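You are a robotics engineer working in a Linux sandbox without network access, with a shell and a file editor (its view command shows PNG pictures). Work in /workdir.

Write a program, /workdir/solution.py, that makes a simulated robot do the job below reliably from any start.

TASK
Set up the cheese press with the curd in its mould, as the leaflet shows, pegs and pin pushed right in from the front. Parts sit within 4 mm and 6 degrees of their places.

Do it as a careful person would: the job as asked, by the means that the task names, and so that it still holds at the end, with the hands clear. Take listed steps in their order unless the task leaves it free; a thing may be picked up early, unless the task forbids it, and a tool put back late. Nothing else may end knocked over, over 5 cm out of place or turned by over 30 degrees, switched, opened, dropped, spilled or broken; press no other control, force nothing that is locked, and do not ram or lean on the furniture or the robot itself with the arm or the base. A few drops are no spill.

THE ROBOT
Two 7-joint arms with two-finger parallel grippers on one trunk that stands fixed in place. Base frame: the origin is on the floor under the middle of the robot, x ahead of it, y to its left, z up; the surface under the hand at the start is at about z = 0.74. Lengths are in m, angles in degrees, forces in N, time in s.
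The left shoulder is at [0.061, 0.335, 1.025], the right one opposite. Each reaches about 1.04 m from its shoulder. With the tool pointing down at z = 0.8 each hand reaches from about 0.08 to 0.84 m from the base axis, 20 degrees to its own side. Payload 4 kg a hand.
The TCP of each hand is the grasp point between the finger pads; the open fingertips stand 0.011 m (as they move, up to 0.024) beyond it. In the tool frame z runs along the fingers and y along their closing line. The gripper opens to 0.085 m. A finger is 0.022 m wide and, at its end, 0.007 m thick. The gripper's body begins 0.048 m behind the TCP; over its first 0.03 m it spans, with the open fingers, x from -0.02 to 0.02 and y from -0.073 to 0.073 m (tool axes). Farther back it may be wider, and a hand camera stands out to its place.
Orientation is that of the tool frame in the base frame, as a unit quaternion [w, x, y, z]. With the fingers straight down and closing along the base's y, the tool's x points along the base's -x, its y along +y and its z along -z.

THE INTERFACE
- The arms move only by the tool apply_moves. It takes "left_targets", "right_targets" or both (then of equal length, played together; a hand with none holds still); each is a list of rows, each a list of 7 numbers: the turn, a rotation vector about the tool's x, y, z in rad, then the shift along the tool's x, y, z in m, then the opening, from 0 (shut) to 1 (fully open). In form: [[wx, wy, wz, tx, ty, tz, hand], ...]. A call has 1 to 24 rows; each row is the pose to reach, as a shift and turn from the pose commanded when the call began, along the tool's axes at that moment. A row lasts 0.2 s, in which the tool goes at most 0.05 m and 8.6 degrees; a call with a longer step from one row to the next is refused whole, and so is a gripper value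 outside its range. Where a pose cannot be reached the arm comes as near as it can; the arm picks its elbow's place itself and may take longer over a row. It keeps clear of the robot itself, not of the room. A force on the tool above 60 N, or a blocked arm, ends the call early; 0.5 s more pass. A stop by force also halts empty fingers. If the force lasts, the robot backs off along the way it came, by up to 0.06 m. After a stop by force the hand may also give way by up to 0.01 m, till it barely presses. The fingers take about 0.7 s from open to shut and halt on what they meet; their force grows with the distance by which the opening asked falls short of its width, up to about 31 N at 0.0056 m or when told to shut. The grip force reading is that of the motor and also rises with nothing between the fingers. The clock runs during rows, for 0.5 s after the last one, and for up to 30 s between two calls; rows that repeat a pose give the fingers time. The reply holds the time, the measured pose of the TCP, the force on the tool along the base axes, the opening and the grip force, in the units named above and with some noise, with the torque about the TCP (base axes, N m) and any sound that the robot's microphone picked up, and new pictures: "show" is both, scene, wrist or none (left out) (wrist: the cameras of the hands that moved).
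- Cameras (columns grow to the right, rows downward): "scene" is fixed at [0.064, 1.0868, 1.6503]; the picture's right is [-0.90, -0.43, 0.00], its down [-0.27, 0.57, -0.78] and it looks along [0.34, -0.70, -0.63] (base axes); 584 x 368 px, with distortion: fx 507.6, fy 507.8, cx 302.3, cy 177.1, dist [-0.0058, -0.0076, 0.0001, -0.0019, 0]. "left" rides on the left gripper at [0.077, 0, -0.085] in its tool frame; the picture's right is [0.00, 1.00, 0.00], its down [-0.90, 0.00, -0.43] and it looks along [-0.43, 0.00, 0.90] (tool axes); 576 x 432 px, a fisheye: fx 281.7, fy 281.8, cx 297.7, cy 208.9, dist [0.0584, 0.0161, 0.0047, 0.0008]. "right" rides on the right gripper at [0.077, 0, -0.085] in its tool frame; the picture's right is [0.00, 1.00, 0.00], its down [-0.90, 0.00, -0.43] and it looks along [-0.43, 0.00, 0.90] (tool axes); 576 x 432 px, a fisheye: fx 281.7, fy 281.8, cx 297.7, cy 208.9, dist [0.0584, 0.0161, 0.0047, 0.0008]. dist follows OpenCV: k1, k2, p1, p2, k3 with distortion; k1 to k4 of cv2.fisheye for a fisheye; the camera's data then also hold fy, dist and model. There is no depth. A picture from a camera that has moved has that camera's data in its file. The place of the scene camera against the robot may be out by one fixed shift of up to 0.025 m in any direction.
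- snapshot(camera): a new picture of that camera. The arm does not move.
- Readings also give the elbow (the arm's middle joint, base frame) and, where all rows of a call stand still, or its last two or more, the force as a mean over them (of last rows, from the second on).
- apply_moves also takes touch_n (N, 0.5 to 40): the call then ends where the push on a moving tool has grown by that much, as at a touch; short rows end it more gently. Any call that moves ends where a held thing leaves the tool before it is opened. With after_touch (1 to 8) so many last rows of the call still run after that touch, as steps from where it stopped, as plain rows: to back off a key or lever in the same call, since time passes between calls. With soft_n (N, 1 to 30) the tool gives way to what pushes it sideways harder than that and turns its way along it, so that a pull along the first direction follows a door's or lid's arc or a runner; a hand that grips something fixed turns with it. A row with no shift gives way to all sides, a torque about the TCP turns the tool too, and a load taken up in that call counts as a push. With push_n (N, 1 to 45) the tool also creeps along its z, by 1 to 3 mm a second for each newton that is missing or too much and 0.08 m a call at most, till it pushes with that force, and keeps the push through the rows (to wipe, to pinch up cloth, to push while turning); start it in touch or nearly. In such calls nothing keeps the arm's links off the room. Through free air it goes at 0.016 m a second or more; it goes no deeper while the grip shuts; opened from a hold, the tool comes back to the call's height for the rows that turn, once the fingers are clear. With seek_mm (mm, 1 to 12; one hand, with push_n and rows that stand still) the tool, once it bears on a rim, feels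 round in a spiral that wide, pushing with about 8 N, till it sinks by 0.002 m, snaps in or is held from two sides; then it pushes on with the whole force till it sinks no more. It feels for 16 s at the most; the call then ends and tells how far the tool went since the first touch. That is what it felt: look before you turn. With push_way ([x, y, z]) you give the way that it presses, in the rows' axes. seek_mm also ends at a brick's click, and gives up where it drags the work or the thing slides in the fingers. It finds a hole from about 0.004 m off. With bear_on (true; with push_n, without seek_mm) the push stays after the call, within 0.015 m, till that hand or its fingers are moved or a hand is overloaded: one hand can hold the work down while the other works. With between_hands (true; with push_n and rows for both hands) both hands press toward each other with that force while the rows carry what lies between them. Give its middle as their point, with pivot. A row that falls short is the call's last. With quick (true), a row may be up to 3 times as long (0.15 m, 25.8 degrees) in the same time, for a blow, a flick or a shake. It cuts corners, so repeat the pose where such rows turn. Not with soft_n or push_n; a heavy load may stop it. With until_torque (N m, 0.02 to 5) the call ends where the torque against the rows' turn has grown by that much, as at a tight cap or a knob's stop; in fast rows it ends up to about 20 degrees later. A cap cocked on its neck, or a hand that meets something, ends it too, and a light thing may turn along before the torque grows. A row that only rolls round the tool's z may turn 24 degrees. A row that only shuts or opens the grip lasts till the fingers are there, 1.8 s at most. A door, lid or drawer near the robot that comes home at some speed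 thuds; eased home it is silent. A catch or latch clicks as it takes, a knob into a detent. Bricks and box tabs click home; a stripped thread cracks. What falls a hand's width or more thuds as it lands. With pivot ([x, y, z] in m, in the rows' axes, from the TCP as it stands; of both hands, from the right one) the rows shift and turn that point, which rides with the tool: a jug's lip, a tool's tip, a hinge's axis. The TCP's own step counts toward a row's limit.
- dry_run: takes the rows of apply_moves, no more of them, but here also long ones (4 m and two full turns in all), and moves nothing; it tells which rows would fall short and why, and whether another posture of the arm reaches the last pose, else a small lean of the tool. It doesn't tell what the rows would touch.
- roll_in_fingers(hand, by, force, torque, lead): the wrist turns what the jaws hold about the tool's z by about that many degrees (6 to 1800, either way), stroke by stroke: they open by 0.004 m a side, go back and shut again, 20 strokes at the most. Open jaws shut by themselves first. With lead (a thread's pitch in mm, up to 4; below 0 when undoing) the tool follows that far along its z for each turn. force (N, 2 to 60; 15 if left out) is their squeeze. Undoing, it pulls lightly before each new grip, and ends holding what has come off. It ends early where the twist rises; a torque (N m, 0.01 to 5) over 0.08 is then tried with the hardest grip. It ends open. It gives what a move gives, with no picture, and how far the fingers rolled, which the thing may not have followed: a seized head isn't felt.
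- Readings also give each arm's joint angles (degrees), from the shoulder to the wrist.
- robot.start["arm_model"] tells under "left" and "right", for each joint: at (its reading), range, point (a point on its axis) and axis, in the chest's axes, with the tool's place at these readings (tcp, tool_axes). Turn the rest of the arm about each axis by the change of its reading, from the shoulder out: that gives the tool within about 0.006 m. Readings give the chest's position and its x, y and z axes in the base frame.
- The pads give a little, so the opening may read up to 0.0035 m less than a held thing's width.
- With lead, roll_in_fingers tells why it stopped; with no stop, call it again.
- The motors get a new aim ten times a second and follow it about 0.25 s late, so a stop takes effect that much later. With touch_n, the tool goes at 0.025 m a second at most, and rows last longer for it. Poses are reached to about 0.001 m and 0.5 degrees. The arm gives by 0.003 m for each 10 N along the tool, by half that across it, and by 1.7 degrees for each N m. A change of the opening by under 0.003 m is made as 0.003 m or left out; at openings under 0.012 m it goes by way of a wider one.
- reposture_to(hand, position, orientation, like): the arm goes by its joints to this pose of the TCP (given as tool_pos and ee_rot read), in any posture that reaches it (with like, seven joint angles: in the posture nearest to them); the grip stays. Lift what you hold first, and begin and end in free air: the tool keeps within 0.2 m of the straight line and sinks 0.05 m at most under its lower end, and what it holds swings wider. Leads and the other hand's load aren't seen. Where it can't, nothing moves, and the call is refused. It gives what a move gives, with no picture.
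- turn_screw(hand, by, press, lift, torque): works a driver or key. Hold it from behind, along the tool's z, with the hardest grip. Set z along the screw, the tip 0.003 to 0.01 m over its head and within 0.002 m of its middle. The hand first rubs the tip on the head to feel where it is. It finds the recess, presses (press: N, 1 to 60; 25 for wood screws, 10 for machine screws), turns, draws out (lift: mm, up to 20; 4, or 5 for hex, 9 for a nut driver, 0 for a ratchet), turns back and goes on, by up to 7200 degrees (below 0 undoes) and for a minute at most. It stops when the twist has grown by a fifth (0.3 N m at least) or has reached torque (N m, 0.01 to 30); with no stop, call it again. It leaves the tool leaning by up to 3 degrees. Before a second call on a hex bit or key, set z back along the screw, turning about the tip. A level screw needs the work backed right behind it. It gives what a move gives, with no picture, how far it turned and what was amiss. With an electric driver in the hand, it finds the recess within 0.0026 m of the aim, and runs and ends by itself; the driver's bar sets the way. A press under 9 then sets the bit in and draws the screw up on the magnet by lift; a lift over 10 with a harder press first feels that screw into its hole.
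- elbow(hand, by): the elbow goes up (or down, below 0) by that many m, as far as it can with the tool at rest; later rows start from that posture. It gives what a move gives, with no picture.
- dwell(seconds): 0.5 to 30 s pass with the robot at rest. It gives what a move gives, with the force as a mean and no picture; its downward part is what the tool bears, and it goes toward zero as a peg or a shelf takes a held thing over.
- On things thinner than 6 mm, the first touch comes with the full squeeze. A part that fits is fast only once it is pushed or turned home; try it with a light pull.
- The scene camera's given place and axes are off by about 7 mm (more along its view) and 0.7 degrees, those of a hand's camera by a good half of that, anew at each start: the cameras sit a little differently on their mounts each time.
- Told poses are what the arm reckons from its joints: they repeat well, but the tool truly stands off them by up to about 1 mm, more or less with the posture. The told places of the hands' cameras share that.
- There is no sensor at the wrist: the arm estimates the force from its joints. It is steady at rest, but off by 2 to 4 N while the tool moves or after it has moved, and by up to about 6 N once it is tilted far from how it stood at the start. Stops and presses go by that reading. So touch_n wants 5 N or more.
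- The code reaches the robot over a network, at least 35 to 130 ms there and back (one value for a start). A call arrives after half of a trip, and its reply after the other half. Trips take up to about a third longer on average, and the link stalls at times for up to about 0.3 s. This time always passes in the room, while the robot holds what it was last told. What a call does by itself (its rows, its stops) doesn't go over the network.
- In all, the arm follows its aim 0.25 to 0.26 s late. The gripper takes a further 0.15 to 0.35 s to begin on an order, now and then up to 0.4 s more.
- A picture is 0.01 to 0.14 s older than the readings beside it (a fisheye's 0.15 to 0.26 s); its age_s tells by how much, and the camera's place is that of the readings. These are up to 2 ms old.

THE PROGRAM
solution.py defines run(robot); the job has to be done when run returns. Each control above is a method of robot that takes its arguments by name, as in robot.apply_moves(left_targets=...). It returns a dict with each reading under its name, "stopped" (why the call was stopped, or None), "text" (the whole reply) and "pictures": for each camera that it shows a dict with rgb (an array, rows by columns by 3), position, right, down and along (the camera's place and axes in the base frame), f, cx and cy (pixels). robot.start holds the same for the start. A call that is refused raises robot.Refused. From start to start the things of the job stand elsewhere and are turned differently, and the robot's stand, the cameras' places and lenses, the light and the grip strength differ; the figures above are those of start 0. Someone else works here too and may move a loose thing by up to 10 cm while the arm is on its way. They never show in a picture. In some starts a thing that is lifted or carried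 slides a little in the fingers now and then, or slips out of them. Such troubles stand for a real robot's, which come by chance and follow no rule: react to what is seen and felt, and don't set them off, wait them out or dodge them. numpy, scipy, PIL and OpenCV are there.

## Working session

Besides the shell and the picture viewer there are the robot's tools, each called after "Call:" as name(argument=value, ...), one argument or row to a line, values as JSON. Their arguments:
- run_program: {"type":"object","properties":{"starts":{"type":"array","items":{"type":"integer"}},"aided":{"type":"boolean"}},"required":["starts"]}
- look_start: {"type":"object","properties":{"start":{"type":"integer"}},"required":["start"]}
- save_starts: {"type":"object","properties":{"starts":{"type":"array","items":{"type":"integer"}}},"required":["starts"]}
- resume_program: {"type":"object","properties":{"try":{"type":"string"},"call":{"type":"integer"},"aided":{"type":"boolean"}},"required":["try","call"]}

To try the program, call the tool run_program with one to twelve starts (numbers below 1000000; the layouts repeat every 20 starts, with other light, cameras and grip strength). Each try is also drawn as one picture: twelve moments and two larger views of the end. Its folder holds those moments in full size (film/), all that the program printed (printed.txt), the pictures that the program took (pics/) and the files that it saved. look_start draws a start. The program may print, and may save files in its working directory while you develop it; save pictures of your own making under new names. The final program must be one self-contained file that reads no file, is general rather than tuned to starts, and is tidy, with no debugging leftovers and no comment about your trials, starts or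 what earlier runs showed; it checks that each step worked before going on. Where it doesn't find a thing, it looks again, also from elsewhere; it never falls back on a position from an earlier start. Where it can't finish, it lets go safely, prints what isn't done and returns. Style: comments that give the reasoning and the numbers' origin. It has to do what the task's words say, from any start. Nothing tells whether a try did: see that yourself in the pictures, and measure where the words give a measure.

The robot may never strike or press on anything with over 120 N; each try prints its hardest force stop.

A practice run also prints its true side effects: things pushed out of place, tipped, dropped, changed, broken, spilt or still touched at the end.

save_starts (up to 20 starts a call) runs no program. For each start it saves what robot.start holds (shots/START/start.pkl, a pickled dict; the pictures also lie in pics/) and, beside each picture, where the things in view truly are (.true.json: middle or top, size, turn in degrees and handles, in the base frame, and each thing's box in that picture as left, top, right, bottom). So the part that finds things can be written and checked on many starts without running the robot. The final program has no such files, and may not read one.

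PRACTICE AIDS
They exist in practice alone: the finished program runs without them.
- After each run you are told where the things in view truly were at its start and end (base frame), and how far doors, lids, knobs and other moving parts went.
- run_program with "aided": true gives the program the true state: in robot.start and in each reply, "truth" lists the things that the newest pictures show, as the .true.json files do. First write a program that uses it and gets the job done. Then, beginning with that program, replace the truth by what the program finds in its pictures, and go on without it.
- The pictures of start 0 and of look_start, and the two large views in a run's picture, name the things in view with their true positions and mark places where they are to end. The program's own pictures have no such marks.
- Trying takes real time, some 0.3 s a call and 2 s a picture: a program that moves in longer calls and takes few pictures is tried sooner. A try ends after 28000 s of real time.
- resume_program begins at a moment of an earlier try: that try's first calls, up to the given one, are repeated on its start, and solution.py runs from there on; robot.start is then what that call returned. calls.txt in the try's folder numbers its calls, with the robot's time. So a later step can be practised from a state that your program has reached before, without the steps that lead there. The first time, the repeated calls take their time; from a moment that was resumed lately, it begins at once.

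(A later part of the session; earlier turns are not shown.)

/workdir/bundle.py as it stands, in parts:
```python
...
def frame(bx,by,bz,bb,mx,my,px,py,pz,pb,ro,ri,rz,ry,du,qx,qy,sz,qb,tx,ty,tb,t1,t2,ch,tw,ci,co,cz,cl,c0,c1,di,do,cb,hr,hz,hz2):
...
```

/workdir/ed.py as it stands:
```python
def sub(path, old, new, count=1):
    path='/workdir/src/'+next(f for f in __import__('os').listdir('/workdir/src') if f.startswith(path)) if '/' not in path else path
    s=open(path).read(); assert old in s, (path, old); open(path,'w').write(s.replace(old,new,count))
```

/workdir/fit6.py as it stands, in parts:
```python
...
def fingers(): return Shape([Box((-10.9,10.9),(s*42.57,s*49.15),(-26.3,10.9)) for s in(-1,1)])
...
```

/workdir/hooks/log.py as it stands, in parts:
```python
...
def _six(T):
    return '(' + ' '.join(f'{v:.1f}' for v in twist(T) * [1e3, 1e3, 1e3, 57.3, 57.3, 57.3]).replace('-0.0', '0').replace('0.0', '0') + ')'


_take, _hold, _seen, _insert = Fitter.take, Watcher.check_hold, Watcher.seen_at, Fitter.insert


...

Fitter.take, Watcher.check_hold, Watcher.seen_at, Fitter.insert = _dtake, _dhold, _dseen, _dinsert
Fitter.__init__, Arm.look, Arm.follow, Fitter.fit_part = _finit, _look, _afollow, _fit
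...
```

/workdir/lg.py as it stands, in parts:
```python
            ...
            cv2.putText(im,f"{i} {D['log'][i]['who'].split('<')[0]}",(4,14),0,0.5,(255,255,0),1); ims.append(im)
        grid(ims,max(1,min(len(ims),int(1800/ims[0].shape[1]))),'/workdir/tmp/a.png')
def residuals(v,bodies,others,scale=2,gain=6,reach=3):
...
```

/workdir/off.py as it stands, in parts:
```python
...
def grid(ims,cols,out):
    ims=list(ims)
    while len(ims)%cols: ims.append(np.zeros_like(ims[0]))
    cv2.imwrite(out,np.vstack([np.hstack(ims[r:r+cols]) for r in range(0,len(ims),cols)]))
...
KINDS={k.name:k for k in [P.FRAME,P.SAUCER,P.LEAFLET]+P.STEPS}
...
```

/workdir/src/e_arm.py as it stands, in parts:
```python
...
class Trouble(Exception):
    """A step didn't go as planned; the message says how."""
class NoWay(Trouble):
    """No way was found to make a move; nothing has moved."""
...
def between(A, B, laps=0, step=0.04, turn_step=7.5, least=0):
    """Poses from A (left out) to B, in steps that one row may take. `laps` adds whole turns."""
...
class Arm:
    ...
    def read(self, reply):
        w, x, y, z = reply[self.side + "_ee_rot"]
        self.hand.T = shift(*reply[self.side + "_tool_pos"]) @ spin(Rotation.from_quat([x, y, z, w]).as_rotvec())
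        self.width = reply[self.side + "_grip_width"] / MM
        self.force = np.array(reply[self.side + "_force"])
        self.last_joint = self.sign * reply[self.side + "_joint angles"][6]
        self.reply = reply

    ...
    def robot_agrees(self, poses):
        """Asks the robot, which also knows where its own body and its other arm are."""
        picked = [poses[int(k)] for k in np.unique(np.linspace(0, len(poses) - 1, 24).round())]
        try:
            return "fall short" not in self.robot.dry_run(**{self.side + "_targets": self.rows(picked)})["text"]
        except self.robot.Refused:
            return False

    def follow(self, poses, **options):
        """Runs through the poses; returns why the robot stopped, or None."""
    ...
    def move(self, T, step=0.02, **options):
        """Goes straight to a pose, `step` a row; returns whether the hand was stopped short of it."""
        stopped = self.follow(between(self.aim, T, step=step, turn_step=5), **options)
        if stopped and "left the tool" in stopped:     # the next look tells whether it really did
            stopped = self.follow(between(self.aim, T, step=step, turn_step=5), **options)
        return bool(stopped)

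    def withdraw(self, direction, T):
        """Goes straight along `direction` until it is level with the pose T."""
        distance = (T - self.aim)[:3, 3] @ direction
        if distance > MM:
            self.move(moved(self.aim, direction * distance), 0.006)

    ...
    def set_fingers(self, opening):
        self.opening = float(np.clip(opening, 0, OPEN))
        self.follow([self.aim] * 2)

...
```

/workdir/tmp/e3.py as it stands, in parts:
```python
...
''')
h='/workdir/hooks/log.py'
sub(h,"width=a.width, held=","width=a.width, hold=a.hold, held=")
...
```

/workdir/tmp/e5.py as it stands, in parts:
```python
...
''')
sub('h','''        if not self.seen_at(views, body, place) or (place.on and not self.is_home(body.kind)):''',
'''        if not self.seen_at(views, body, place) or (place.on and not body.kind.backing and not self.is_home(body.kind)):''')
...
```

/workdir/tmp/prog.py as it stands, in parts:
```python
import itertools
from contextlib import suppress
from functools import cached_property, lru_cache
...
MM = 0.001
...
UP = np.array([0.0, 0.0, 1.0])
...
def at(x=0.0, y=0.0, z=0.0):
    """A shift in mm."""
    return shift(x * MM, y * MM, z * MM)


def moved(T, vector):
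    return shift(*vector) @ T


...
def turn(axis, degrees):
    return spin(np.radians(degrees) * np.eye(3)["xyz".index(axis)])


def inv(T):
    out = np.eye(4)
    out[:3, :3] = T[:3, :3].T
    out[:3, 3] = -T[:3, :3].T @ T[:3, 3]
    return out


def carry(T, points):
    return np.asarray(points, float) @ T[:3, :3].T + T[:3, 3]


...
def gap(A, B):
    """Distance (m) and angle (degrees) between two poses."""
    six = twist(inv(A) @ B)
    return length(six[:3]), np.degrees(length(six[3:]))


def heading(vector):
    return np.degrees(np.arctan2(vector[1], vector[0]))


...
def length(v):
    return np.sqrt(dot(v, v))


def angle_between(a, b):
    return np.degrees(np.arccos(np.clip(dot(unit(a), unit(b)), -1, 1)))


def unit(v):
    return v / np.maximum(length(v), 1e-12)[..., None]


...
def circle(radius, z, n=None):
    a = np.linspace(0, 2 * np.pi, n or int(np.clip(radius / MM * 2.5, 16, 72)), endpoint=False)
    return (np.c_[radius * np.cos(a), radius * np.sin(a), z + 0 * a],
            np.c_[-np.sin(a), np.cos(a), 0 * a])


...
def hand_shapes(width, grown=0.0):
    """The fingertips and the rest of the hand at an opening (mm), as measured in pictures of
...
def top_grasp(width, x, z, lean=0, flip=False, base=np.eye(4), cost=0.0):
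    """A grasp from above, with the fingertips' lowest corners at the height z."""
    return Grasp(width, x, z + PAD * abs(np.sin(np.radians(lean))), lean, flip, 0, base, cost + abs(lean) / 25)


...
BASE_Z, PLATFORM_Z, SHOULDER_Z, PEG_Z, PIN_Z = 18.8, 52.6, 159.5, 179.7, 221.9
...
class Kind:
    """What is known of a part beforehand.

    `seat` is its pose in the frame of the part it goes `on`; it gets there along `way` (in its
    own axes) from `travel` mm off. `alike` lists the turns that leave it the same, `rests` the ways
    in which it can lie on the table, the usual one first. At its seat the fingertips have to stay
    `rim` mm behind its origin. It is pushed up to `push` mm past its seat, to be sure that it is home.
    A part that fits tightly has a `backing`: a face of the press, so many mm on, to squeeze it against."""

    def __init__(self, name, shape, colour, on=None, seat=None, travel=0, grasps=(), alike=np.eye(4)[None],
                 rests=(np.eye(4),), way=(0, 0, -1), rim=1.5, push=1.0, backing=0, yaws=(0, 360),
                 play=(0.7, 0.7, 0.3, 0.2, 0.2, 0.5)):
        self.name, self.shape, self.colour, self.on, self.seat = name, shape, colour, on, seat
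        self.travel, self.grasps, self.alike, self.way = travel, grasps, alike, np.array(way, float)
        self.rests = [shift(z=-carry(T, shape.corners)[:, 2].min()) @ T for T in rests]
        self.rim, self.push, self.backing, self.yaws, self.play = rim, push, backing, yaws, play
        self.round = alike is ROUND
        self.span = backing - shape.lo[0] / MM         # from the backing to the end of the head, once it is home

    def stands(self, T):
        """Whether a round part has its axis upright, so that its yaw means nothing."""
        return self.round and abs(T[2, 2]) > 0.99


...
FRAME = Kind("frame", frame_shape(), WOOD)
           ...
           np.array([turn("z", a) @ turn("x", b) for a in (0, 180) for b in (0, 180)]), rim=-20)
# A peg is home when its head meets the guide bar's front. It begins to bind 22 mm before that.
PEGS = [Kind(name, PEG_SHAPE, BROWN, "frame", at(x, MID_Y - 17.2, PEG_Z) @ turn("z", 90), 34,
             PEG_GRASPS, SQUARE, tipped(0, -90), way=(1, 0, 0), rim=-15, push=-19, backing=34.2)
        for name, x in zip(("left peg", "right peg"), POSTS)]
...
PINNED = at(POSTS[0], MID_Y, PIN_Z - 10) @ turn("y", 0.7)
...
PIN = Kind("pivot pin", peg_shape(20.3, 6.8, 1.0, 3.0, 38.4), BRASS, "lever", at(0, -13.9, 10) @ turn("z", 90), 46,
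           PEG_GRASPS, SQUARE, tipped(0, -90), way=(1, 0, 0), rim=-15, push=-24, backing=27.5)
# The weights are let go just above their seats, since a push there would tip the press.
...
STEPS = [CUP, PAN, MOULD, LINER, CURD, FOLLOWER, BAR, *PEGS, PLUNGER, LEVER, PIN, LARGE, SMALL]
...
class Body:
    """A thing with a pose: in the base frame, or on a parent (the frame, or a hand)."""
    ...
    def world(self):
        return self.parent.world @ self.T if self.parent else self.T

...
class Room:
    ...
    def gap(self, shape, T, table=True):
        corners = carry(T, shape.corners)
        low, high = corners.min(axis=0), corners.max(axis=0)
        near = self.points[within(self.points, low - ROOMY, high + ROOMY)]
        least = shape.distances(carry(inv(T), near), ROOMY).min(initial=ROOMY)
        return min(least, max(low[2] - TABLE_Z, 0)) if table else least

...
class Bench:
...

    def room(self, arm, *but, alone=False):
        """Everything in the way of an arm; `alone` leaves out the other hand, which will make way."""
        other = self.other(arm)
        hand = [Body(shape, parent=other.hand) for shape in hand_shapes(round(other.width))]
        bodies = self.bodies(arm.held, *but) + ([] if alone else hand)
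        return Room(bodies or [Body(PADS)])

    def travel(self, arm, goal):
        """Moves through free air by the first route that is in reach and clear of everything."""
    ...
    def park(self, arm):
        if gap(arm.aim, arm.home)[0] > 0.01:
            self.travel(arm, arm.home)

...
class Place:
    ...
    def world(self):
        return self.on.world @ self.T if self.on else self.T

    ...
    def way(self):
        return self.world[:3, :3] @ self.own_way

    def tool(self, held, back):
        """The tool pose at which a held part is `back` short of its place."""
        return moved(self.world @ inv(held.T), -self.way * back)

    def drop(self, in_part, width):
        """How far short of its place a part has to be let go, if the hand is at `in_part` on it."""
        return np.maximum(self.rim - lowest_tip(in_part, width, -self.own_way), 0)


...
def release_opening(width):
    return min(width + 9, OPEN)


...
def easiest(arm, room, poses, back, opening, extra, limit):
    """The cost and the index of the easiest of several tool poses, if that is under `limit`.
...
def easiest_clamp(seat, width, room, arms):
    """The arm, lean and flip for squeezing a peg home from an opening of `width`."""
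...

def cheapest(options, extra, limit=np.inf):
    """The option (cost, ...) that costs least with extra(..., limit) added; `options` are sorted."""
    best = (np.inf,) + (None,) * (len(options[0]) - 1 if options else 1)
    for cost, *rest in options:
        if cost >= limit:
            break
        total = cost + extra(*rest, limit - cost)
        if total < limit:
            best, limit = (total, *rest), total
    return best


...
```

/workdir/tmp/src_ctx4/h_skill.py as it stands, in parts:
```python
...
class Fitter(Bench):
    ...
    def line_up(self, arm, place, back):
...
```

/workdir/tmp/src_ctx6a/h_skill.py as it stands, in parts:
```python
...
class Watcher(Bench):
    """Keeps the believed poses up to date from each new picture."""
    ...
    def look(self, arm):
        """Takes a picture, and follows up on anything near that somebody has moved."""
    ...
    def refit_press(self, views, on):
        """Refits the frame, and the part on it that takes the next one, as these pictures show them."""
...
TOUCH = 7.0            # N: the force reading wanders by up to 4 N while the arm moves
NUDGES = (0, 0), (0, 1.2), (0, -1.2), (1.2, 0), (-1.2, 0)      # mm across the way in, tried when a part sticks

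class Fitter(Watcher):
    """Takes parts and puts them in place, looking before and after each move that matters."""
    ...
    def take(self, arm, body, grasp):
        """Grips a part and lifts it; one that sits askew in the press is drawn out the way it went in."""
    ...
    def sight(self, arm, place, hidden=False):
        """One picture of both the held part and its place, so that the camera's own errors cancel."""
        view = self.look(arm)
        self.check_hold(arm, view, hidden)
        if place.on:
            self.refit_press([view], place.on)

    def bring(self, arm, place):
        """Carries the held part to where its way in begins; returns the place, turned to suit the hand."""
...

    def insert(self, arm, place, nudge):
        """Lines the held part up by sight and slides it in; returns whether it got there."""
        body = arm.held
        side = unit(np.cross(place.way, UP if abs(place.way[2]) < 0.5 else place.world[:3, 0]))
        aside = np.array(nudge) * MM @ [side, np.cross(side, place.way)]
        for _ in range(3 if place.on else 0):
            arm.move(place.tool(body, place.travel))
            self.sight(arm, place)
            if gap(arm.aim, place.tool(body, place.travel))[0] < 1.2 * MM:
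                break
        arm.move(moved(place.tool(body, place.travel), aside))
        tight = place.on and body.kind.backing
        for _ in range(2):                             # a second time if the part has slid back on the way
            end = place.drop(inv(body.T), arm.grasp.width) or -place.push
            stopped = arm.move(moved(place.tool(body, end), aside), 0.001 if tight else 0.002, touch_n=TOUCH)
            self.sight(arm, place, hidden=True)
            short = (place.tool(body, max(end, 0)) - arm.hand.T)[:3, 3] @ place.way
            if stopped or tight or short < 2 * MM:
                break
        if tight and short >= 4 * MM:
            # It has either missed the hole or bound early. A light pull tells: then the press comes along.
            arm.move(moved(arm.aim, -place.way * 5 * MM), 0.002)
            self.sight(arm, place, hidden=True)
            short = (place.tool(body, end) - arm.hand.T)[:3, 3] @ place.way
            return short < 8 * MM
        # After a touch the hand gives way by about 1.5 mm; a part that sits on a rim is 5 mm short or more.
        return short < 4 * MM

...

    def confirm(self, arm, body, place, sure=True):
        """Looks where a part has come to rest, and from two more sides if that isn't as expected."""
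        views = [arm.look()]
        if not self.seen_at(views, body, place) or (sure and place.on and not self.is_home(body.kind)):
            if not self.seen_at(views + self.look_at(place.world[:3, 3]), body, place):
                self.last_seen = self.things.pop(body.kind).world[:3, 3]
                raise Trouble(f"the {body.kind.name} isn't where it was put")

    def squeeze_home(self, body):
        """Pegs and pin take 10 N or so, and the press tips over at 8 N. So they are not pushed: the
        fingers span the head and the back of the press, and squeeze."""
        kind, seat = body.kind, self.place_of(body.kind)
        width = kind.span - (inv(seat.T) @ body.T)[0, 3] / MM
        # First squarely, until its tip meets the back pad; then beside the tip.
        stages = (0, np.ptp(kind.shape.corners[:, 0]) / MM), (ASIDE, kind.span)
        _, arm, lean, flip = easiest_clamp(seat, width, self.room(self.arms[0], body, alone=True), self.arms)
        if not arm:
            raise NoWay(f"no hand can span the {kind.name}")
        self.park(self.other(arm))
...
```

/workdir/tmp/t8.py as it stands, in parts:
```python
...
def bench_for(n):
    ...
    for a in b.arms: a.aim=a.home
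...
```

```bash
cd /workdir && cat tmp/t8.py; cat ed.py; cat runs/039*/printed.txt | head -60; ls runs | tail -5
```

```text
from off import *
from prog import *
def bench_for(n):
    L=pickle.load(open(survey_file(n),'rb')); st=dict(L[0][2],pictures={s:p for s,p,_ in L[:2]})
    b=Bench(types.SimpleNamespace(start=st)); mounts,bs=pickle.load(open(f'tmp/world{n}.pkl','rb'))
    for k,T in bs: b.things[KINDS[k]]=Body(KINDS[k].shape,T,None,KINDS[k])
    for a in b.arms: a.aim=a.home
    return b
def moves(b,kind):
    body=b.things[kind]; seat=Place(kind,b.things[KINDS[kind.on]],kind.seat); out=[]; t0=time.time()
    room=b.room(b.arms[0],body,alone=True)
    for hop in range(4):
        try: arm,g,place=next_move(body,seat,room,b.arms,b.arms)
        except NoWay as e: out.append('XX('+str(e)+')'); break
        p=easiest_pick(arm,room,body,g)[0]; q,k=easiest_put(arm,room,place,g.T,g.width)
        out.append(f"{arm.side[0]}{kind.grasps.index(g)}:{p:.1f}+{q:.1f}")
        if place is seat: break
        body.T=place.T
    if kind.backing:
        c,arm,lean,flip=easiest_clamp(seat,kind.span-kind.push+3,room,b.arms); out.append(f'SQ{arm.side[0]}{lean},{flip:d}:{c:.1f}' if arm else 'SQXX')
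    body.T,body.parent=seat.T,seat.on
    dt=time.time()-t0
    return '>'.join(out)+(f'[{dt:.0f}s]' if dt>3 else '')
if __name__=='__main__':
  for n in map(int,sys.argv[1:]):
    b=bench_for(n); line=f'{n:2d}'
    for kind in STEPS:
        line+=f" {kind.name.split()[-1][:4] if kind not in(LARGE,SMALL) else kind.name[:3]} "+moves(b,kind)
    print(line,flush=True)
def sub(path, old, new, count=1):
    path='/workdir/src/'+next(f for f in __import__('os').listdir('/workdir/src') if f.startswith(path)) if '/' not in path else path
    s=open(path).read(); assert old in s, (path, old); open(path,'w').write(s.replace(old,new,count))

[pivot pin c379 L0] l4 L2hold(0.1 0 0.1 0 -0.2 0)0.43 hold 2.273759314517714 7
None [-8.8 -8.4 40.9] [ 0.   0.3 -1.4] time_s: 725.8
left_tool_pos: [0.4654, 0.1431, 0.9845]
left_ee_rot: [-0.022, 0.925, -0.001, 0.38]
left_force: [-0.5, -1.0, 0.3]
left_mean force: [-0.51, -0.99, 0.3]
left_torque: [0.39, 0.19, 0.23]
left_grip_width: 0.014
left_grasp_force: 19.4
left_joint angles: [54.0, 9.0, 8.8, 129.7, 75.7, 31.7, -10
on (0.2 0.4 0.4 0 0 0) 
42>42.0 [1.7 0.1 0.5] [-8.7, -8.7, 40.6] 
40>40.0 [ 1.8 -0.8 -0. ] [-8.7, -8.7, 40.6] 
38>37.7 [ 2.1 -0.4 -0.3] [-8.7, -8.7, 40.6] 
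36>35.8 [ 1.6 -0.4 -0. ] [-8.6, -8.7, 40.5] 
35>34.9 [ 1.8 -2.1  0.4] [-8.5, -8.7, 40.6] 
35>34.7 [ 1.8 -2.   1.6] [-8.5, -8.6, 40.4] 
34>34.5 [ 0.9 -5.3  1.2] [-8.4, -8.6, 40.4] 
32>34.4 [ 1.1 -9.   2. ] [-8.2, -8.5, 40.2] 
30>34.4 [  0.2 -12.6   1.8] [-8.0, -8.5, 40.1] 
28>33.8 [  0.  -14.3   1. ] [-8.0, -8.5, 39.9] 
26>31.6 [  0.4 -14.6   1.2] [-7.9, -8.4, 39.9] 
24>29.6 [ -1.  -14.6   1.1] [-7.8, -8.4, 39.9] 
22>22.7 [ -0.4 -14.5   0.1] [-7.8, -8.3, 39.9] 
20>20.7 [ -0.8 -14.8  -0.5] [-7.8, -8.3, 40.0] 
18>18.8 [ -0.8 -14.4  -0.3] [-7.8, -8.2, 39.9] 
16>17.4 [ -0.9 -15.8   0.5] [-7.7, -8.1, 39.8] 
14>14.9 [ -0.6 -14.7   0.8] [-7.7, -8.1, 39.8] 
12>12.9 [ -0.9 -14.8   0.8] [-7.7, -8.1, 39.8] 
10>10.7 [ -0.8 -14.9   0.7] [-7.8, -8.2, 39.9] 
8>9.1 [ -1.  -15.6  -0.2] [-7.6, -8.1, 39.7] 
6>7.3 [ -0.7 -15.6  -0.2] [-7.5, -7.9, 39.8] 
4>5.2 [ -0.9 -16.4   0.9] [-7.5, -7.9, 39.7] 
2>2.8 [ -0.6 -15.2   0.1] [-7.5, -7.9, 39.7] 
0>0.8 [ -0.1 -15.2   0.3] [-7.4, -7.8, 39.7] 
-2>-0.8 [ -0.7 -15.8   1. ] [-7.4, -7.8, 39.7] 
-4>-1.3 [ -1.2 -18.6   2. ] [-7.1, -7.6, 39.5] 
-6>-3.2 [ -1.5 -19.1   2.4] [-5.8, -6.7, 39.9] 
-8>-5.7 [ -1.3 -18.2   2.7] [-4.8, -4.4, 39.3] [-7.4  0.1  0.6]
[-0.3 -0.7 -0.8] [0. 0. 0.]
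seen(-1.0 -0.1 0.6 0 0 0)0.72/0.83 
[large weight c440 L10] r0 in:1.9 seen(-0.3 -0.4 -0.1 0.1 0.2 0)0.78/0.48 
[small weight c466 L17] r0 in:1.0 seen(0 -0.1 0.4 0 -0.3 0)0.64/0.78 
[end call 490 236s]
035_start1
036_start1
037_start1
038_start1
039_start1
```

```bash
cd /workdir && cp -r src tmp/src_ctx7a && cat > tmp/e1.py <<'EOF'
from ed import sub
sub('a','from contextlib import suppress','from contextlib import contextmanager, nullcontext, suppress')
sub('b','''    A part that fits tightly has a `backing`: a face of the press, so many mm on, to squeeze it against."""
''','''    A part that fits tightly `binds` so many mm short of its seat, and has a `backing`: a face of the
    press, so many mm on, to squeeze it against. In its seat a part has the `play` given (mm, degrees)."""
''')
sub('b','push=1.0, backing=0, yaws=(0, 360),\n','push=1.0, binds=0, backing=0, yaws=(0, 360),\n')
sub('b','''        self.rim, self.push, self.backing, self.yaws, self.play = rim, push, backing, yaws, play
''','''        self.rim, self.push, self.binds, self.backing, self.yaws, self.play = rim, push, binds, backing, yaws, play
''')
sub('b',"# A peg is home when its head meets the guide bar's front. It begins to bind 22 mm before that.","# A peg is home when its head meets the guide bar's front.")
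sub('b','rim=-15, push=-19, backing=34.2','rim=-15, binds=22.8, backing=34.2')
sub('b','rim=-15, push=-24, backing=27.5','rim=-15, binds=35.3, backing=27.5')

sub('g','''    def drop(self, in_part, width):''','''    def short(self, held):
        """How far a held part is short of its place."""
        return (self.world - held.world)[:3, 3] @ self.way

    def across(self, offset):
        """A shift across the way in, given as two lengths in mm."""
        side = unit(np.cross(self.way, UP if abs(self.way[2]) < 0.5 else self.world[:3, 0]))
        return np.array(offset) * MM @ [side, np.cross(side, self.way)]

    def drop(self, in_part, width):''')
sub('g','''def cheapest(options''','''def holding_poses(helper, room, frame, pusher, pushing):
    """Poses of the shut fingers on the frame's base, each with its cost and the best first, for holding
    the press down while the other hand pushes at the pose `pushing`."""
    line, bones, found = carry(inv(frame.world), pushing[:3, 3])[0] / MM, pusher.bones(pushing), []
    stances = np.array([turn("z", yaw) @ top_grasp(0, 0, BASE_Z + 2, lean).T
                        for lean in (0, -20, 20, -35, 35) for yaw in range(0, 360, 30)])
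    for x, y in itertools.product((-140, -110, 0, 45, 90, 135), (-72, -35, 0)):
        poses = frame.world @ at(x, y) @ stances
        apart = length(helper.bones(poses)[:, :, None] - bones).min(axis=(1, 2))
        # Far from the line of the push the press would swivel, and far from its front it would tip.
        # The arms are 0.1 m thick.
        extra = (((x - line) / 150) ** 2 + ((y + 72) / 45) ** 2 + angle_between(poses[:, :3, 2], -UP) / 25
                 + np.maximum(0.2 - apart, 0) / 0.03)
        cost, k = easiest(helper, room, poses, UP * 0.03, 0, np.where(apart > 0.12, extra, np.inf), np.inf)
        found += [] if k is None else [(cost, poses[k])]
    return sorted(found, key=lambda option: option[0])


def cheapest(options''')

sub('h','''NUDGES =''','''LEAD = 10 * MM         # the arm gives by 0.38 mm a newton, so an aim this far ahead pushes with 26 N at most
NUDGES =''')
s=open('/workdir/src/h_skill.py').read()
a=s.index('    def insert(self, arm, place, nudge):'); b=s.index('    def confirm(self')
s=s[:a]+'''    def line_up(self, arm, place, aside):
        """Brings the held part to the mouth of its way in, by sight."""
        body = arm.held
        arm.withdraw(-place.way, place.tool(body, place.travel))
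        for _ in range(3 if place.on else 0):
            arm.move(place.tool(body, place.travel))
            self.sight(arm, place)
            if gap(arm.aim, place.tool(body, place.travel))[0] < 1.2 * MM:
                break
        arm.move(moved(place.tool(body, place.travel), aside))

    def slide_in(self, arm, place, aside):
        """Slides a part that fits loosely into its place; returns whether it got there."""
        body = arm.held
        self.line_up(arm, place, aside)
        for _ in range(2):                             # a second time if the part has slid back on the way
            end = place.drop(inv(body.T), arm.grasp.width) or -place.push
            stopped = arm.move(moved(place.tool(body, end), aside), 0.002, touch_n=TOUCH)
            self.sight(arm, place, hidden=True)
            short = place.short(body) - max(end, 0)
            if stopped or short < 2 * MM:
                break
        # After a touch the hand gives way by about 1.5 mm; a part that sits on a rim is 5 mm short or more.
        return short < 4 * MM

    def push_in(self, arm, place, aside):
        """Pushes a peg or the pin in as far as it goes; returns whether it is deep enough to stay."""
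        body, binds = arm.held, arm.held.kind.binds * MM
        if place.short(body) > binds:                  # once its tip has caught, it is nudged where it is
            self.line_up(arm, place, aside)
            arm.move(moved(place.tool(body, binds), aside), 0.002, touch_n=TOUCH)
        resting = place.on.T
        if body.kind is PIN:                           # from the fork's hole on, it takes the fork to the post's
            place.on.T = PINNED
        gain = np.inf
        while gain > 1.5 * MM and place.short(body) > 0.5 * MM:
            before = place.short(body)
            for _ in range(3):
                if place.short(body) > -0.5 * MM:
                    arm.move(moved(place.tool(body, place.short(body) - LEAD), aside), 0.002)
            # Only a look, with the load taken off, tells whether the part went in or the press went along.
            arm.move(moved(place.tool(body, place.short(body)), aside))
            self.refit_press([arm.look()], place.on)
            gain = before - place.short(body)
        if place.short(body) > binds:
            place.on.T = resting
        return place.short(body) < binds - 8 * MM

    @contextmanager
    def press_held_down(self, arm, place):
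        """Pegs and pin take 10 to 15 N, and the press tips over at 6 N. So meanwhile the other hand
        bears on its base with shut fingers."""
        helper, home = self.other(arm), place.tool(arm.held, 0)
        helper.set_fingers(0)
        for _, T in holding_poses(helper, self.room(helper, also=home), self.things[FRAME], arm, home)[:6]:
            with suppress(NoWay):
                self.travel(helper, moved(T, UP * 0.03))
                if arm.robot_agrees(between(arm.aim, home)):
                    break
        else:
            raise NoWay(f"the {helper.side} hand can't hold the press down")
        try:
            helper.move(T, 0.004, touch_n=TOUCH)
            helper.follow([helper.aim] * 10, push_n=45, push_way=list(-UP @ T[:3, :3]), bear_on=True)
            if helper.force[2] < 25:
                raise Trouble(f"the {helper.side} hand doesn't bear on the press")
            yield
        finally:
            helper.withdraw(UP, moved(T, UP * 0.03))
        self.park(helper)

    def put(self, arm, place):
        """Puts the held part in its place, lets go and looks where it really is."""
        body, place = arm.held, self.bring(arm, place)
        outside, tight = place.tool(body, place.standoff), place.on and body.kind.binds
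        insert = self.push_in if tight else self.slide_in
        with self.press_held_down(arm, place) if tight else nullcontext():
            try:
                if not any(insert(arm, place, place.across(nudge)) for nudge in (NUDGES if place.on else NUDGES[:1])):
                    raise Trouble(f"the {body.kind.name} doesn't go in")
                arm.set_fingers(release_opening(arm.grasp.width))
                body.shape, body.T, body.parent, arm.held = body.kind.shape, place.T, place.on, None
            finally:
                arm.withdraw(-place.way, outside)
        self.confirm(arm, body, place)

'''+s[b:]
open('/workdir/src/h_skill.py','w').write(s)
sub('h','def confirm(self, arm, body, place, sure=True):','def confirm(self, arm, body, place):')
sub('h','(sure and place.on and not','(place.on and not')
sub('h','''        """Pegs and pin take 10 N or so, and the press tips over at 8 N. So they are not pushed: the
        fingers span the head and the back of the press, and squeeze."""''','''        """For a peg or pin that still stands out: the fingers span its head and the back of the press,
        and squeeze."""''')
sub('f','''    def room(self, arm, *but, alone=False):
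        """Everything in the way of an arm; `alone` leaves out the other hand, which will make way."""
        other = self.other(arm)
        hand = [Body(shape, parent=other.hand) for shape in hand_shapes(round(other.width))]
''','''    def room(self, arm, *but, alone=False, also=None):
        """Everything in the way of an arm. `alone` leaves out the other hand, which will make way;
        `also` is a pose that it is going to take."""
        other = self.other(arm)
        hand = [Body(shape, T) for shape in hand_shapes(round(other.width))
                for T in (other.hand.T, also) if T is not None]
''')
sub('/workdir/hooks/log.py','Watcher.seen_at, Fitter.insert\n','Watcher.seen_at, Fitter.slide_in\n')
sub('/workdir/hooks/log.py','''Fitter.take, Watcher.check_hold, Watcher.seen_at, Fitter.insert = _dtake, _dhold, _dseen, _dinsert''','''_push_in = Fitter.push_in
def _dpush(self, arm, place, aside):
    f = self.things[FRAME]; T0 = f.T; h = self.other(arm)
    ok = _push_in(self, arm, place, aside)
    print(f"hold{carry(inv(f.T), h.hand.T[:3, 3])[:2] * 1e3}{angle_between(h.hand.T[:3, 2], -UP):.0f}deg F{h.force} push{'' if ok else '-NOT'}:{place.short(arm.held) * 1e3:.1f} frame{_six(inv(T0) @ f.T)}", end=' ')
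    return ok


Fitter.take, Watcher.check_hold, Watcher.seen_at, Fitter.slide_in, Fitter.push_in = _dtake, _dhold, _dseen, _dinsert, _dpush''')
sub('/workdir/tmp/t8.py','''    if kind.backing:
        c,arm,lean,flip=easiest_clamp(seat,kind.span-kind.push+3,room,b.arms); out.append(f'SQ{arm.side[0]}{lean},{flip:d}:{c:.1f}' if arm else 'SQXX')''','''    if kind.backing and not out[-1].startswith('XX'):
        T=seat.world@kind.alike[k]@g.T; h=b.other(arm); arm.hand.T=moved(T,-seat.way*seat.standoff); arm.width=14
        o=holding_poses(h,b.room(h,body,also=T),b.things[FRAME],arm,T)
        out.append(f'H{len(o)}'+(f"{(carry(inv(b.things[FRAME].T),o[0][1][:3,3])[:2]*1e3).round().astype(int)}{angle_between(o[0][1][:3,2],-UP):.0f}:{o[0][0]:.1f}" if o else 'XX'))
        c,arm,lean,flip=easiest_clamp(seat,kind.span+12,room,b.arms); out.append(f'SQ{arm.side[0]}{lean},{flip:d}:{c:.1f}' if arm else 'SQXX')''')
sub('/workdir/tmp/t8.py','''    for kind in STEPS:
''','''    for kind in STEPS:
        if os.environ.get('ONLY') and not kind.backing:
            x=b.things[kind]; x.T,x.parent=kind.seat,b.things[KINDS[kind.on]]; continue
''')
sub('/workdir/tmp/t8.py','from prog import *','from prog import *\nimport os')
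EOF
export OMP_NUM_THREADS=1 OPENBLAS_NUM_THREADS=1 PYTHONPATH=$PYTHONPATH:/workdir; python3 tmp/e1.py; cat off.py | head -30; ls tmp/world*
```

```text
"""offline access to saved views"""
import pickle,glob,re,types,sys,time
import numpy as np, cv2
np.set_printoptions(precision=4,suppress=True,linewidth=200)
def source():
    return ''.join(open(f).read() for f in sorted(glob.glob('/workdir/src/*.py')))
open('/workdir/tmp/prog.py','w').write(source()); sys.path.insert(0,'/workdir/tmp')
import prog as P
def survey_file(n):
    return sorted(glob.glob(f'/workdir/runs/0*_start{n}/survey.pkl'))[-1]
def load(n):
    L=pickle.load(open(survey_file(n) if isinstance(n,int) else n,'rb'))
    robot=types.SimpleNamespace(start=L[0][2])
    arms={s:P.Arm(robot,s) for s in P.HANDS}; views=[]; truth={}
    for s,p,r in L:
        arms[s].read(r); views.append(P.View(p,arms[s]))
        for t in r.get('truth',[]): truth[(t['name'],tuple(t['centre']))]=t
    return arms,views,list(truth.values())
def grid(ims,cols,out):
    ims=list(ims)
    while len(ims)%cols: ims.append(np.zeros_like(ims[0]))
    cv2.imwrite(out,np.vstack([np.hstack(ims[r:r+cols]) for r in range(0,len(ims),cols)]))
def overlay(view,bodies,others=(),scale=2,cols=None):
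    im=cv2.resize(view.rgb[:,:,::-1],None,fx=scale,fy=scale,interpolation=cv2.INTER_CUBIC)
    for k,b in enumerate(bodies):
        _,uv,_=view.edges_of(b,others)
        for p in (uv+0.5)*scale-0.5: cv2.circle(im,(int(round(p[0])),int(round(p[1]))),0 if scale<3 else 1,cols[k] if cols else (0,255,0),-1)
    return im
NAMES={'cheese press frame':'frame','whey cup':'whey cup','drip pan':'drip pan','cheese mould':'mould','mould liner':'liner','curd round':'curd','mould follower':'follower','guide bar':'guide bar','locking peg':'left peg','plunger':'plunger','press lever':'lever','pivot pin':'pivot pin','large press weight':'large weight','small press weight':'small weight','curd saucer':'saucer','leaflet':'leaflet'}
KINDS={k.name:k for k in [P.FRAME,P.SAUCER,P.LEAFLET]+P.STEPS}
tmp/world0.pkl
tmp/world1.pkl
tmp/world10.pkl
tmp/world11.pkl
tmp/world12.pkl
tmp/world13.pkl
tmp/world14.pkl
tmp/world15.pkl
tmp/world16.pkl
tmp/world17.pkl
tmp/world18.pkl
tmp/world19.pkl
tmp/world2.pkl
tmp/world3.pkl
tmp/world4.pkl
tmp/world5.pkl
tmp/world6.pkl
tmp/world7.pkl
tmp/world8.pkl
tmp/world9.pkl
```

```bash
cd /workdir && export OMP_NUM_THREADS=1 OPENBLAS_NUM_THREADS=1 PYTHONPATH=$PYTHONPATH:/workdir; python3 -c "import off"; (ONLY=1 python3 tmp/t8.py 0 1 2 3 4 5 6 7 8 9 > tmp/o1.txt 2>&1 &  sleep 2; ONLY=1 python3 tmp/t8.py 10 11 12 13 14 15 16 17 18 19 > tmp/o2.txt 2>&1; wait); cat tmp/o1.txt tmp/o2.txt
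```

```text
 0 peg l2:1.3+0.6>H10[  7 -68]20:3.8>SQl-35,0:4.8 peg l2:0.6+0.6>H8[104 -72]35:3.9>SQr20,0:3.9 pin l2:0.3+2.3>H9[  0 -86]35:4.4>SQl-20,0:3.9[3s]
 1 peg l2:1.3+0.7>H10[  7 -68]20:3.8>SQl-35,0:4.8 peg l2:0.7+0.6>H8[143 -72]20:3.7>SQl-20,0:3.9 pin l4:2.5+2.0>H9[ 14 -72]35:4.4>SQl-20,0:3.9
 2 peg l2:1.0+0.6>H10[  7 -68]20:3.8>SQl-35,1:4.8 peg l2:0.4+0.6>H7[143 -72]20:3.7>SQr20,1:3.9 pin XX(no hand can get at the pivot pin)
 3 peg l2:0.9+1.6>H10[  7 -68]20:3.8>SQl-35,1:4.8 peg l2:0.3+0.6>H9[143 -72]20:3.8>SQl-20,0:3.9 pin l3:1.3+2.1>H9[  4 -79]20:3.9>SQl-20,1:3.9
 4 peg l2:0.9+0.6>H10[  7 -68]20:3.8>SQl-35,0:4.8 peg l2:0.8+0.6>H6[143 -72]20:3.7>SQr20,0:3.9 pin l5:0.8+1.6>H8[ 14 -72]35:4.4>SQl-20,0:3.9[3s]
 5 peg l1:0.9+1.8>H10[  7 -68]20:3.8>SQl-35,1:4.8 peg l1:0.8+1.4>H9[143 -72]20:3.8>SQr20,1:3.9 pin r1:2.4+2.9>H3[  0 -86]35:7.3>SQl-20,1:3.9
 6 peg l2:0.9+1.8>H10[  7 -68]20:3.8>SQl-35,1:4.8 peg l2:0.3+0.6>H9[104 -72]35:3.9>SQl20,1:3.9 pin l2:2.2+2.4>H9[  0 -86]35:4.2>SQl-20,1:3.9
 7 peg l1:1.0+1.4>H10[  7 -68]20:3.8>SQl-35,0:4.8 peg l2:0.4+0.6>H8[104 -72]35:3.9>SQr20,0:3.9 pin r6:1.1+0.1>l1:0.0+2.4>H9[  0 -80]20:4.0>SQl-20,0:3.9[6s]
 8 peg l1:1.3+1.4>H10[  7 -68]20:3.8>SQl-35,1:4.8 peg l2:0.3+0.6>H6[102 -65]35:3.9>SQr20,1:3.9 pin l2:1.9+2.3>H9[ 90 -72]0:4.4>SQl-20,1:3.9[3s]
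 9 peg l2:0.9+0.4>H7[  0 -86]35:6.6>SQr-35,0:4.6 peg l1:0.8+1.3>H4[135 -86]35:4.2>SQl-20,0:3.6 pin l2:2.7+2.6>H8[  0 -86]35:6.4>SQl-20,0:3.6
10 peg l2:1.1+3.3>H10[ 49 -65]20:4.7>SQl35,1:5.7 peg l2:0.4+0.4>H6[102 -65]35:4.1>SQl20,1:3.6 pin XX(no hand can get at the pivot pin's place)
11 peg l2:0.9+2.3>H10[  7 -68]20:3.8>SQl35,1:4.8 peg l2:0.3+0.6>H9[104 -72]35:3.9>SQr20,1:3.9 pin l2:0.4+2.8>H10[  4 -79]20:4.1>SQl-20,1:3.9
12 peg XX(no hand can get at the left peg) peg l2:0.3+0.6>H6[104 -72]35:3.9>SQr20,1:3.9 pin l4:2.8+2.7>H9[ 90 -72]0:4.4>SQl-20,1:3.9[5s]
13 peg r0:0.9+4.3>H10[  7 -68]20:3.7>SQl35,1:4.6 peg r0:1.2+2.1>H9[142 -68]20:3.7>SQl20,1:3.6 pin r0:0.6+4.6>H10[  0 -80]20:3.9>SQr20,1:3.6
14 peg l2:0.9+0.6>H10[  7 -68]20:3.8>SQl-35,1:4.8 peg l2:0.3+0.6>H8[143 -72]20:3.7>SQr20,1:3.9 pin l4:0.7+2.0>H9[ 14 -72]35:4.4>SQl-20,1:3.9
15 peg l2:0.9+0.6>H10[  7 -68]20:3.8>SQl-35,0:4.8 peg l1:0.3+1.4>H9[104 -72]35:3.9>SQl-20,0:3.9 pin l2:0.5+2.3>H9[ 90 -72]0:4.4>SQl-20,0:3.9[3s]
16 peg l1:1.7+1.3>H10[  0 -86]35:4.4>SQl-35,0:4.6 peg l2:0.3+0.2>r2:0.2+0.8>H7[-148  -72]20:4.1>SQl-20,0:3.7 pin r0:3.0+2.3>H0XX>SQl-20,0:3.6
17 peg l2:1.2+0.6>H10[  7 -68]20:3.8>SQl-35,0:4.8 peg l2:0.6+0.6>H7[143 -72]20:3.8>SQl-20,0:3.9 pin r7:0.7+0.8>l1:0.1+2.4>H9[ 14 -72]35:4.4>SQl-20,0:3.9[7s]
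18 peg l2:3.2+0.6>H10[  7 -68]20:3.8>SQl-35,0:4.8 peg l2:0.3+0.6>H6[102 -65]35:3.9>SQl-20,0:3.9 pin l2:0.7+2.3>H9[ 14 -72]35:4.5>SQl-20,0:3.9[3s]
19 peg l2:0.3+1.6>H10[  7 -68]20:3.8>SQl-35,0:4.8 peg l2:0.3+0.6>H9[143 -72]20:3.8>SQr20,0:3.9 pin l2:1.8+2.3>H9[  0 -86]35:4.2>SQl-20,0:3.9
```

```bash
cd /workdir && export OMP_NUM_THREADS=1 OPENBLAS_NUM_THREADS=1 PYTHONPATH=$PYTHONPATH:/workdir; cat > tmp/top.py <<'EOF'
from t8 import *
ims=[]
for n in map(int,sys.argv[1:]):
    b=bench_for(n); S=560; im=np.full((int(1.0*S),int(1.4*S),3),255,np.uint8)
    px=lambda p:(int((0.7-p[1])*S),int((1.0-p[0])*S))
    for i,(k,x) in enumerate(b.things.items()):
        col=tuple(int(c) for c in cv2.applyColorMap(np.uint8([[i*15]]),cv2.COLORMAP_HSV)[0,0]*0.8)
        for p in carry(x.world,x.shape.skin): cv2.circle(im,px(p),0,col,-1)
        cv2.putText(im,k.name.split()[-1] if k not in PEGS else k.name[0]+'peg',px(x.world[:3,3]+(0.02,0,0)),0,0.4,(0,0,0))
    for a in b.arms: cv2.circle(im,px(a.shoulder),6,(0,0,0),-1)
    f=b.things[FRAME]; cv2.line(im,px(carry(f.T,(-.13,.03,0))),px(carry(f.T,(-.13,-.03,0))),(0,0,0),2)
    cv2.putText(im,str(n),(10,20),0,0.7,(0,0,0)); ims.append(im)
    print(n,'frame',f.T[:2,3],heading(f.T[:3,0]),{k.name:(b.things[k].T[:2,3].round(3),round(heading(b.things[k].T[:3,0]))) for k in (*PEGS,PIN)})
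grid(ims,2,'/workdir/tmp/a.png')
EOF
cd tmp && python3 - <<'EOF'
import os,sys
os.chdir('/workdir'); sys.path.insert(0,'/workdir/tmp'); sys.argv=['x','2','10','12','16']
exec(open('tmp/top.py').read())
EOF
```

```text
2 frame [ 0.5509 -0.0736] -90.56081111898764 {'left peg': (array([ 0.551, -0.322]), -36), 'right peg': (array([ 0.551, -0.322]), -36), 'pivot pin': (array([ 0.522, -0.488]), -23)}
10 frame [0.6019 0.1702] 172.2747260241547 {'left peg': (array([ 0.519, -0.199]), 18), 'right peg': (array([ 0.519, -0.199]), 18), 'pivot pin': (array([ 0.484, -0.279]), 7)}
12 frame [0.4471 0.0054] -90.13101843271401 {'left peg': (array([ 0.511, -0.248]), 17), 'right peg': (array([ 0.411, -0.288]), -4), 'pivot pin': (array([ 0.418, -0.372]), 1)}
16 frame [0.6055 0.0578] 11.50298816319255 {'left peg': (array([ 0.466, -0.297]), -18), 'right peg': (array([ 0.466, -0.297]), -18), 'pivot pin': (array([ 0.386, -0.368]), 7)}
```

View /workdir/tmp/a.png

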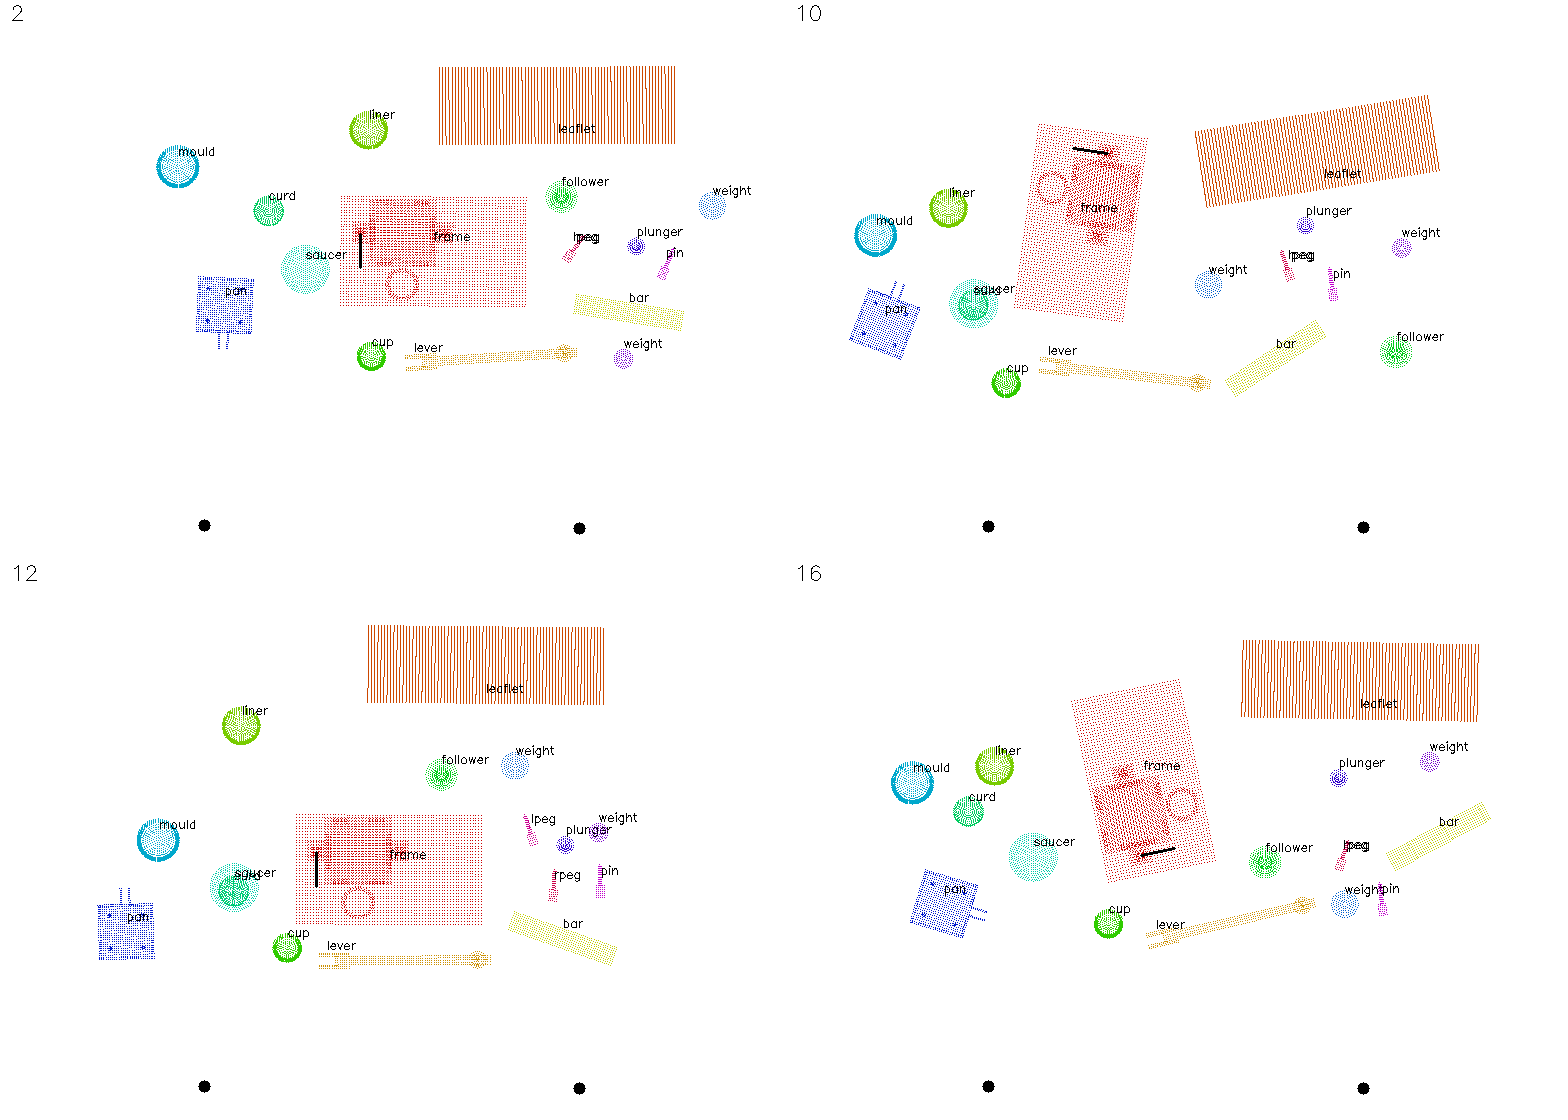

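```bash
cd /workdir && cat tmp/t6.py; grep -l "world{" tmp/*.py *.py
```

```text
from off import *
from prog import *
ORDER=[FRAME,LEAFLET,LEVER,BAR,LINER,CUP,FOLLOWER,CURD,SAUCER,MOULD,LARGE,PAN,PLUNGER,SMALL,PIN,*PEGS]
out={}
for n in map(int,sys.argv[1:]):
    t0=time.time()
    arms,views,truth=load(n); tp=[true_pose(t) for t in truth]
    pads={s:Body(PADS,parent=a.hand) for s,a in arms.items()}
    ps=[(v,pads[s]) for v in views for s in arms if v.hand is arms[s].hand]
    for s,a in arms.items():
        lock_on([v for v in views if v.hand is a.hand],pads[s],spread_in(MOUNT,np.eye(4),spread(13,13,20)))
        a.mount.T,pads[s].T=inv(pads[s].T)@MOUNT,np.eye(4)
    ms={a.mount:spread(4,4,6,0.5,0.5,0.5) for a in arms.values()}; pri={m:MOUNT for m in ms}
    fit(ps,ms,priors=pri); known=[]; line=f'{n:2d}'
    for k in ORDER:
        b=find(views,k,known)
        if not b: line+=f' {k.name} NONE'; continue
        if k is FRAME: fit(ps+[(v,b) for v in views],{**ms,b:spread(20,20,1,0,0,5)},priors=pri)
        known.append(b); m=carry(b.T,k.shape.middle)
        err=min([max(np.linalg.norm(carry(T,k.shape.middle)-m)*1e3,0 if k.round else min(gap(b.T@s,T)[1] for s in k.alike)) for kk,T in tp if kk.shape is k.shape] or [0])
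        line+=f" {k.name} ERR{err:.0f}" if err>3.5 else ""
    print(line,f'{time.time()-t0:.0f}s',flush=True)
    pickle.dump(({s:a.mount.T for s,a in arms.items()},[(b.kind.name,b.T) for b in known]),open(f'tmp/world{n}.pkl','wb'))
tmp/b1.py
tmp/t6.py
tmp/t7.py
tmp/t8.py
```

```bash
cd /workdir && export OMP_NUM_THREADS=1 OPENBLAS_NUM_THREADS=1 PYTHONPATH=$PYTHONPATH:/workdir; (python3 tmp/t6.py 0 1 2 3 4 5 6 7 8 9 > tmp/o1.txt 2>&1 &  sleep 2; python3 tmp/t6.py 10 11 12 13 14 15 16 17 18 19 > tmp/o2.txt 2>&1; wait); cat tmp/o1.txt tmp/o2.txt
```

```text
 0 17s
 1 17s
 2 18s
 3 16s
 4 17s
 5 18s
 6 17s
 7 17s
 8 17s
 9 17s
10 saucer ERR4 17s
11 17s
12 saucer ERR6 17s
13 saucer ERR8 17s
14 17s
15 17s
16 17s
17 17s
18 17s
19 17s
```

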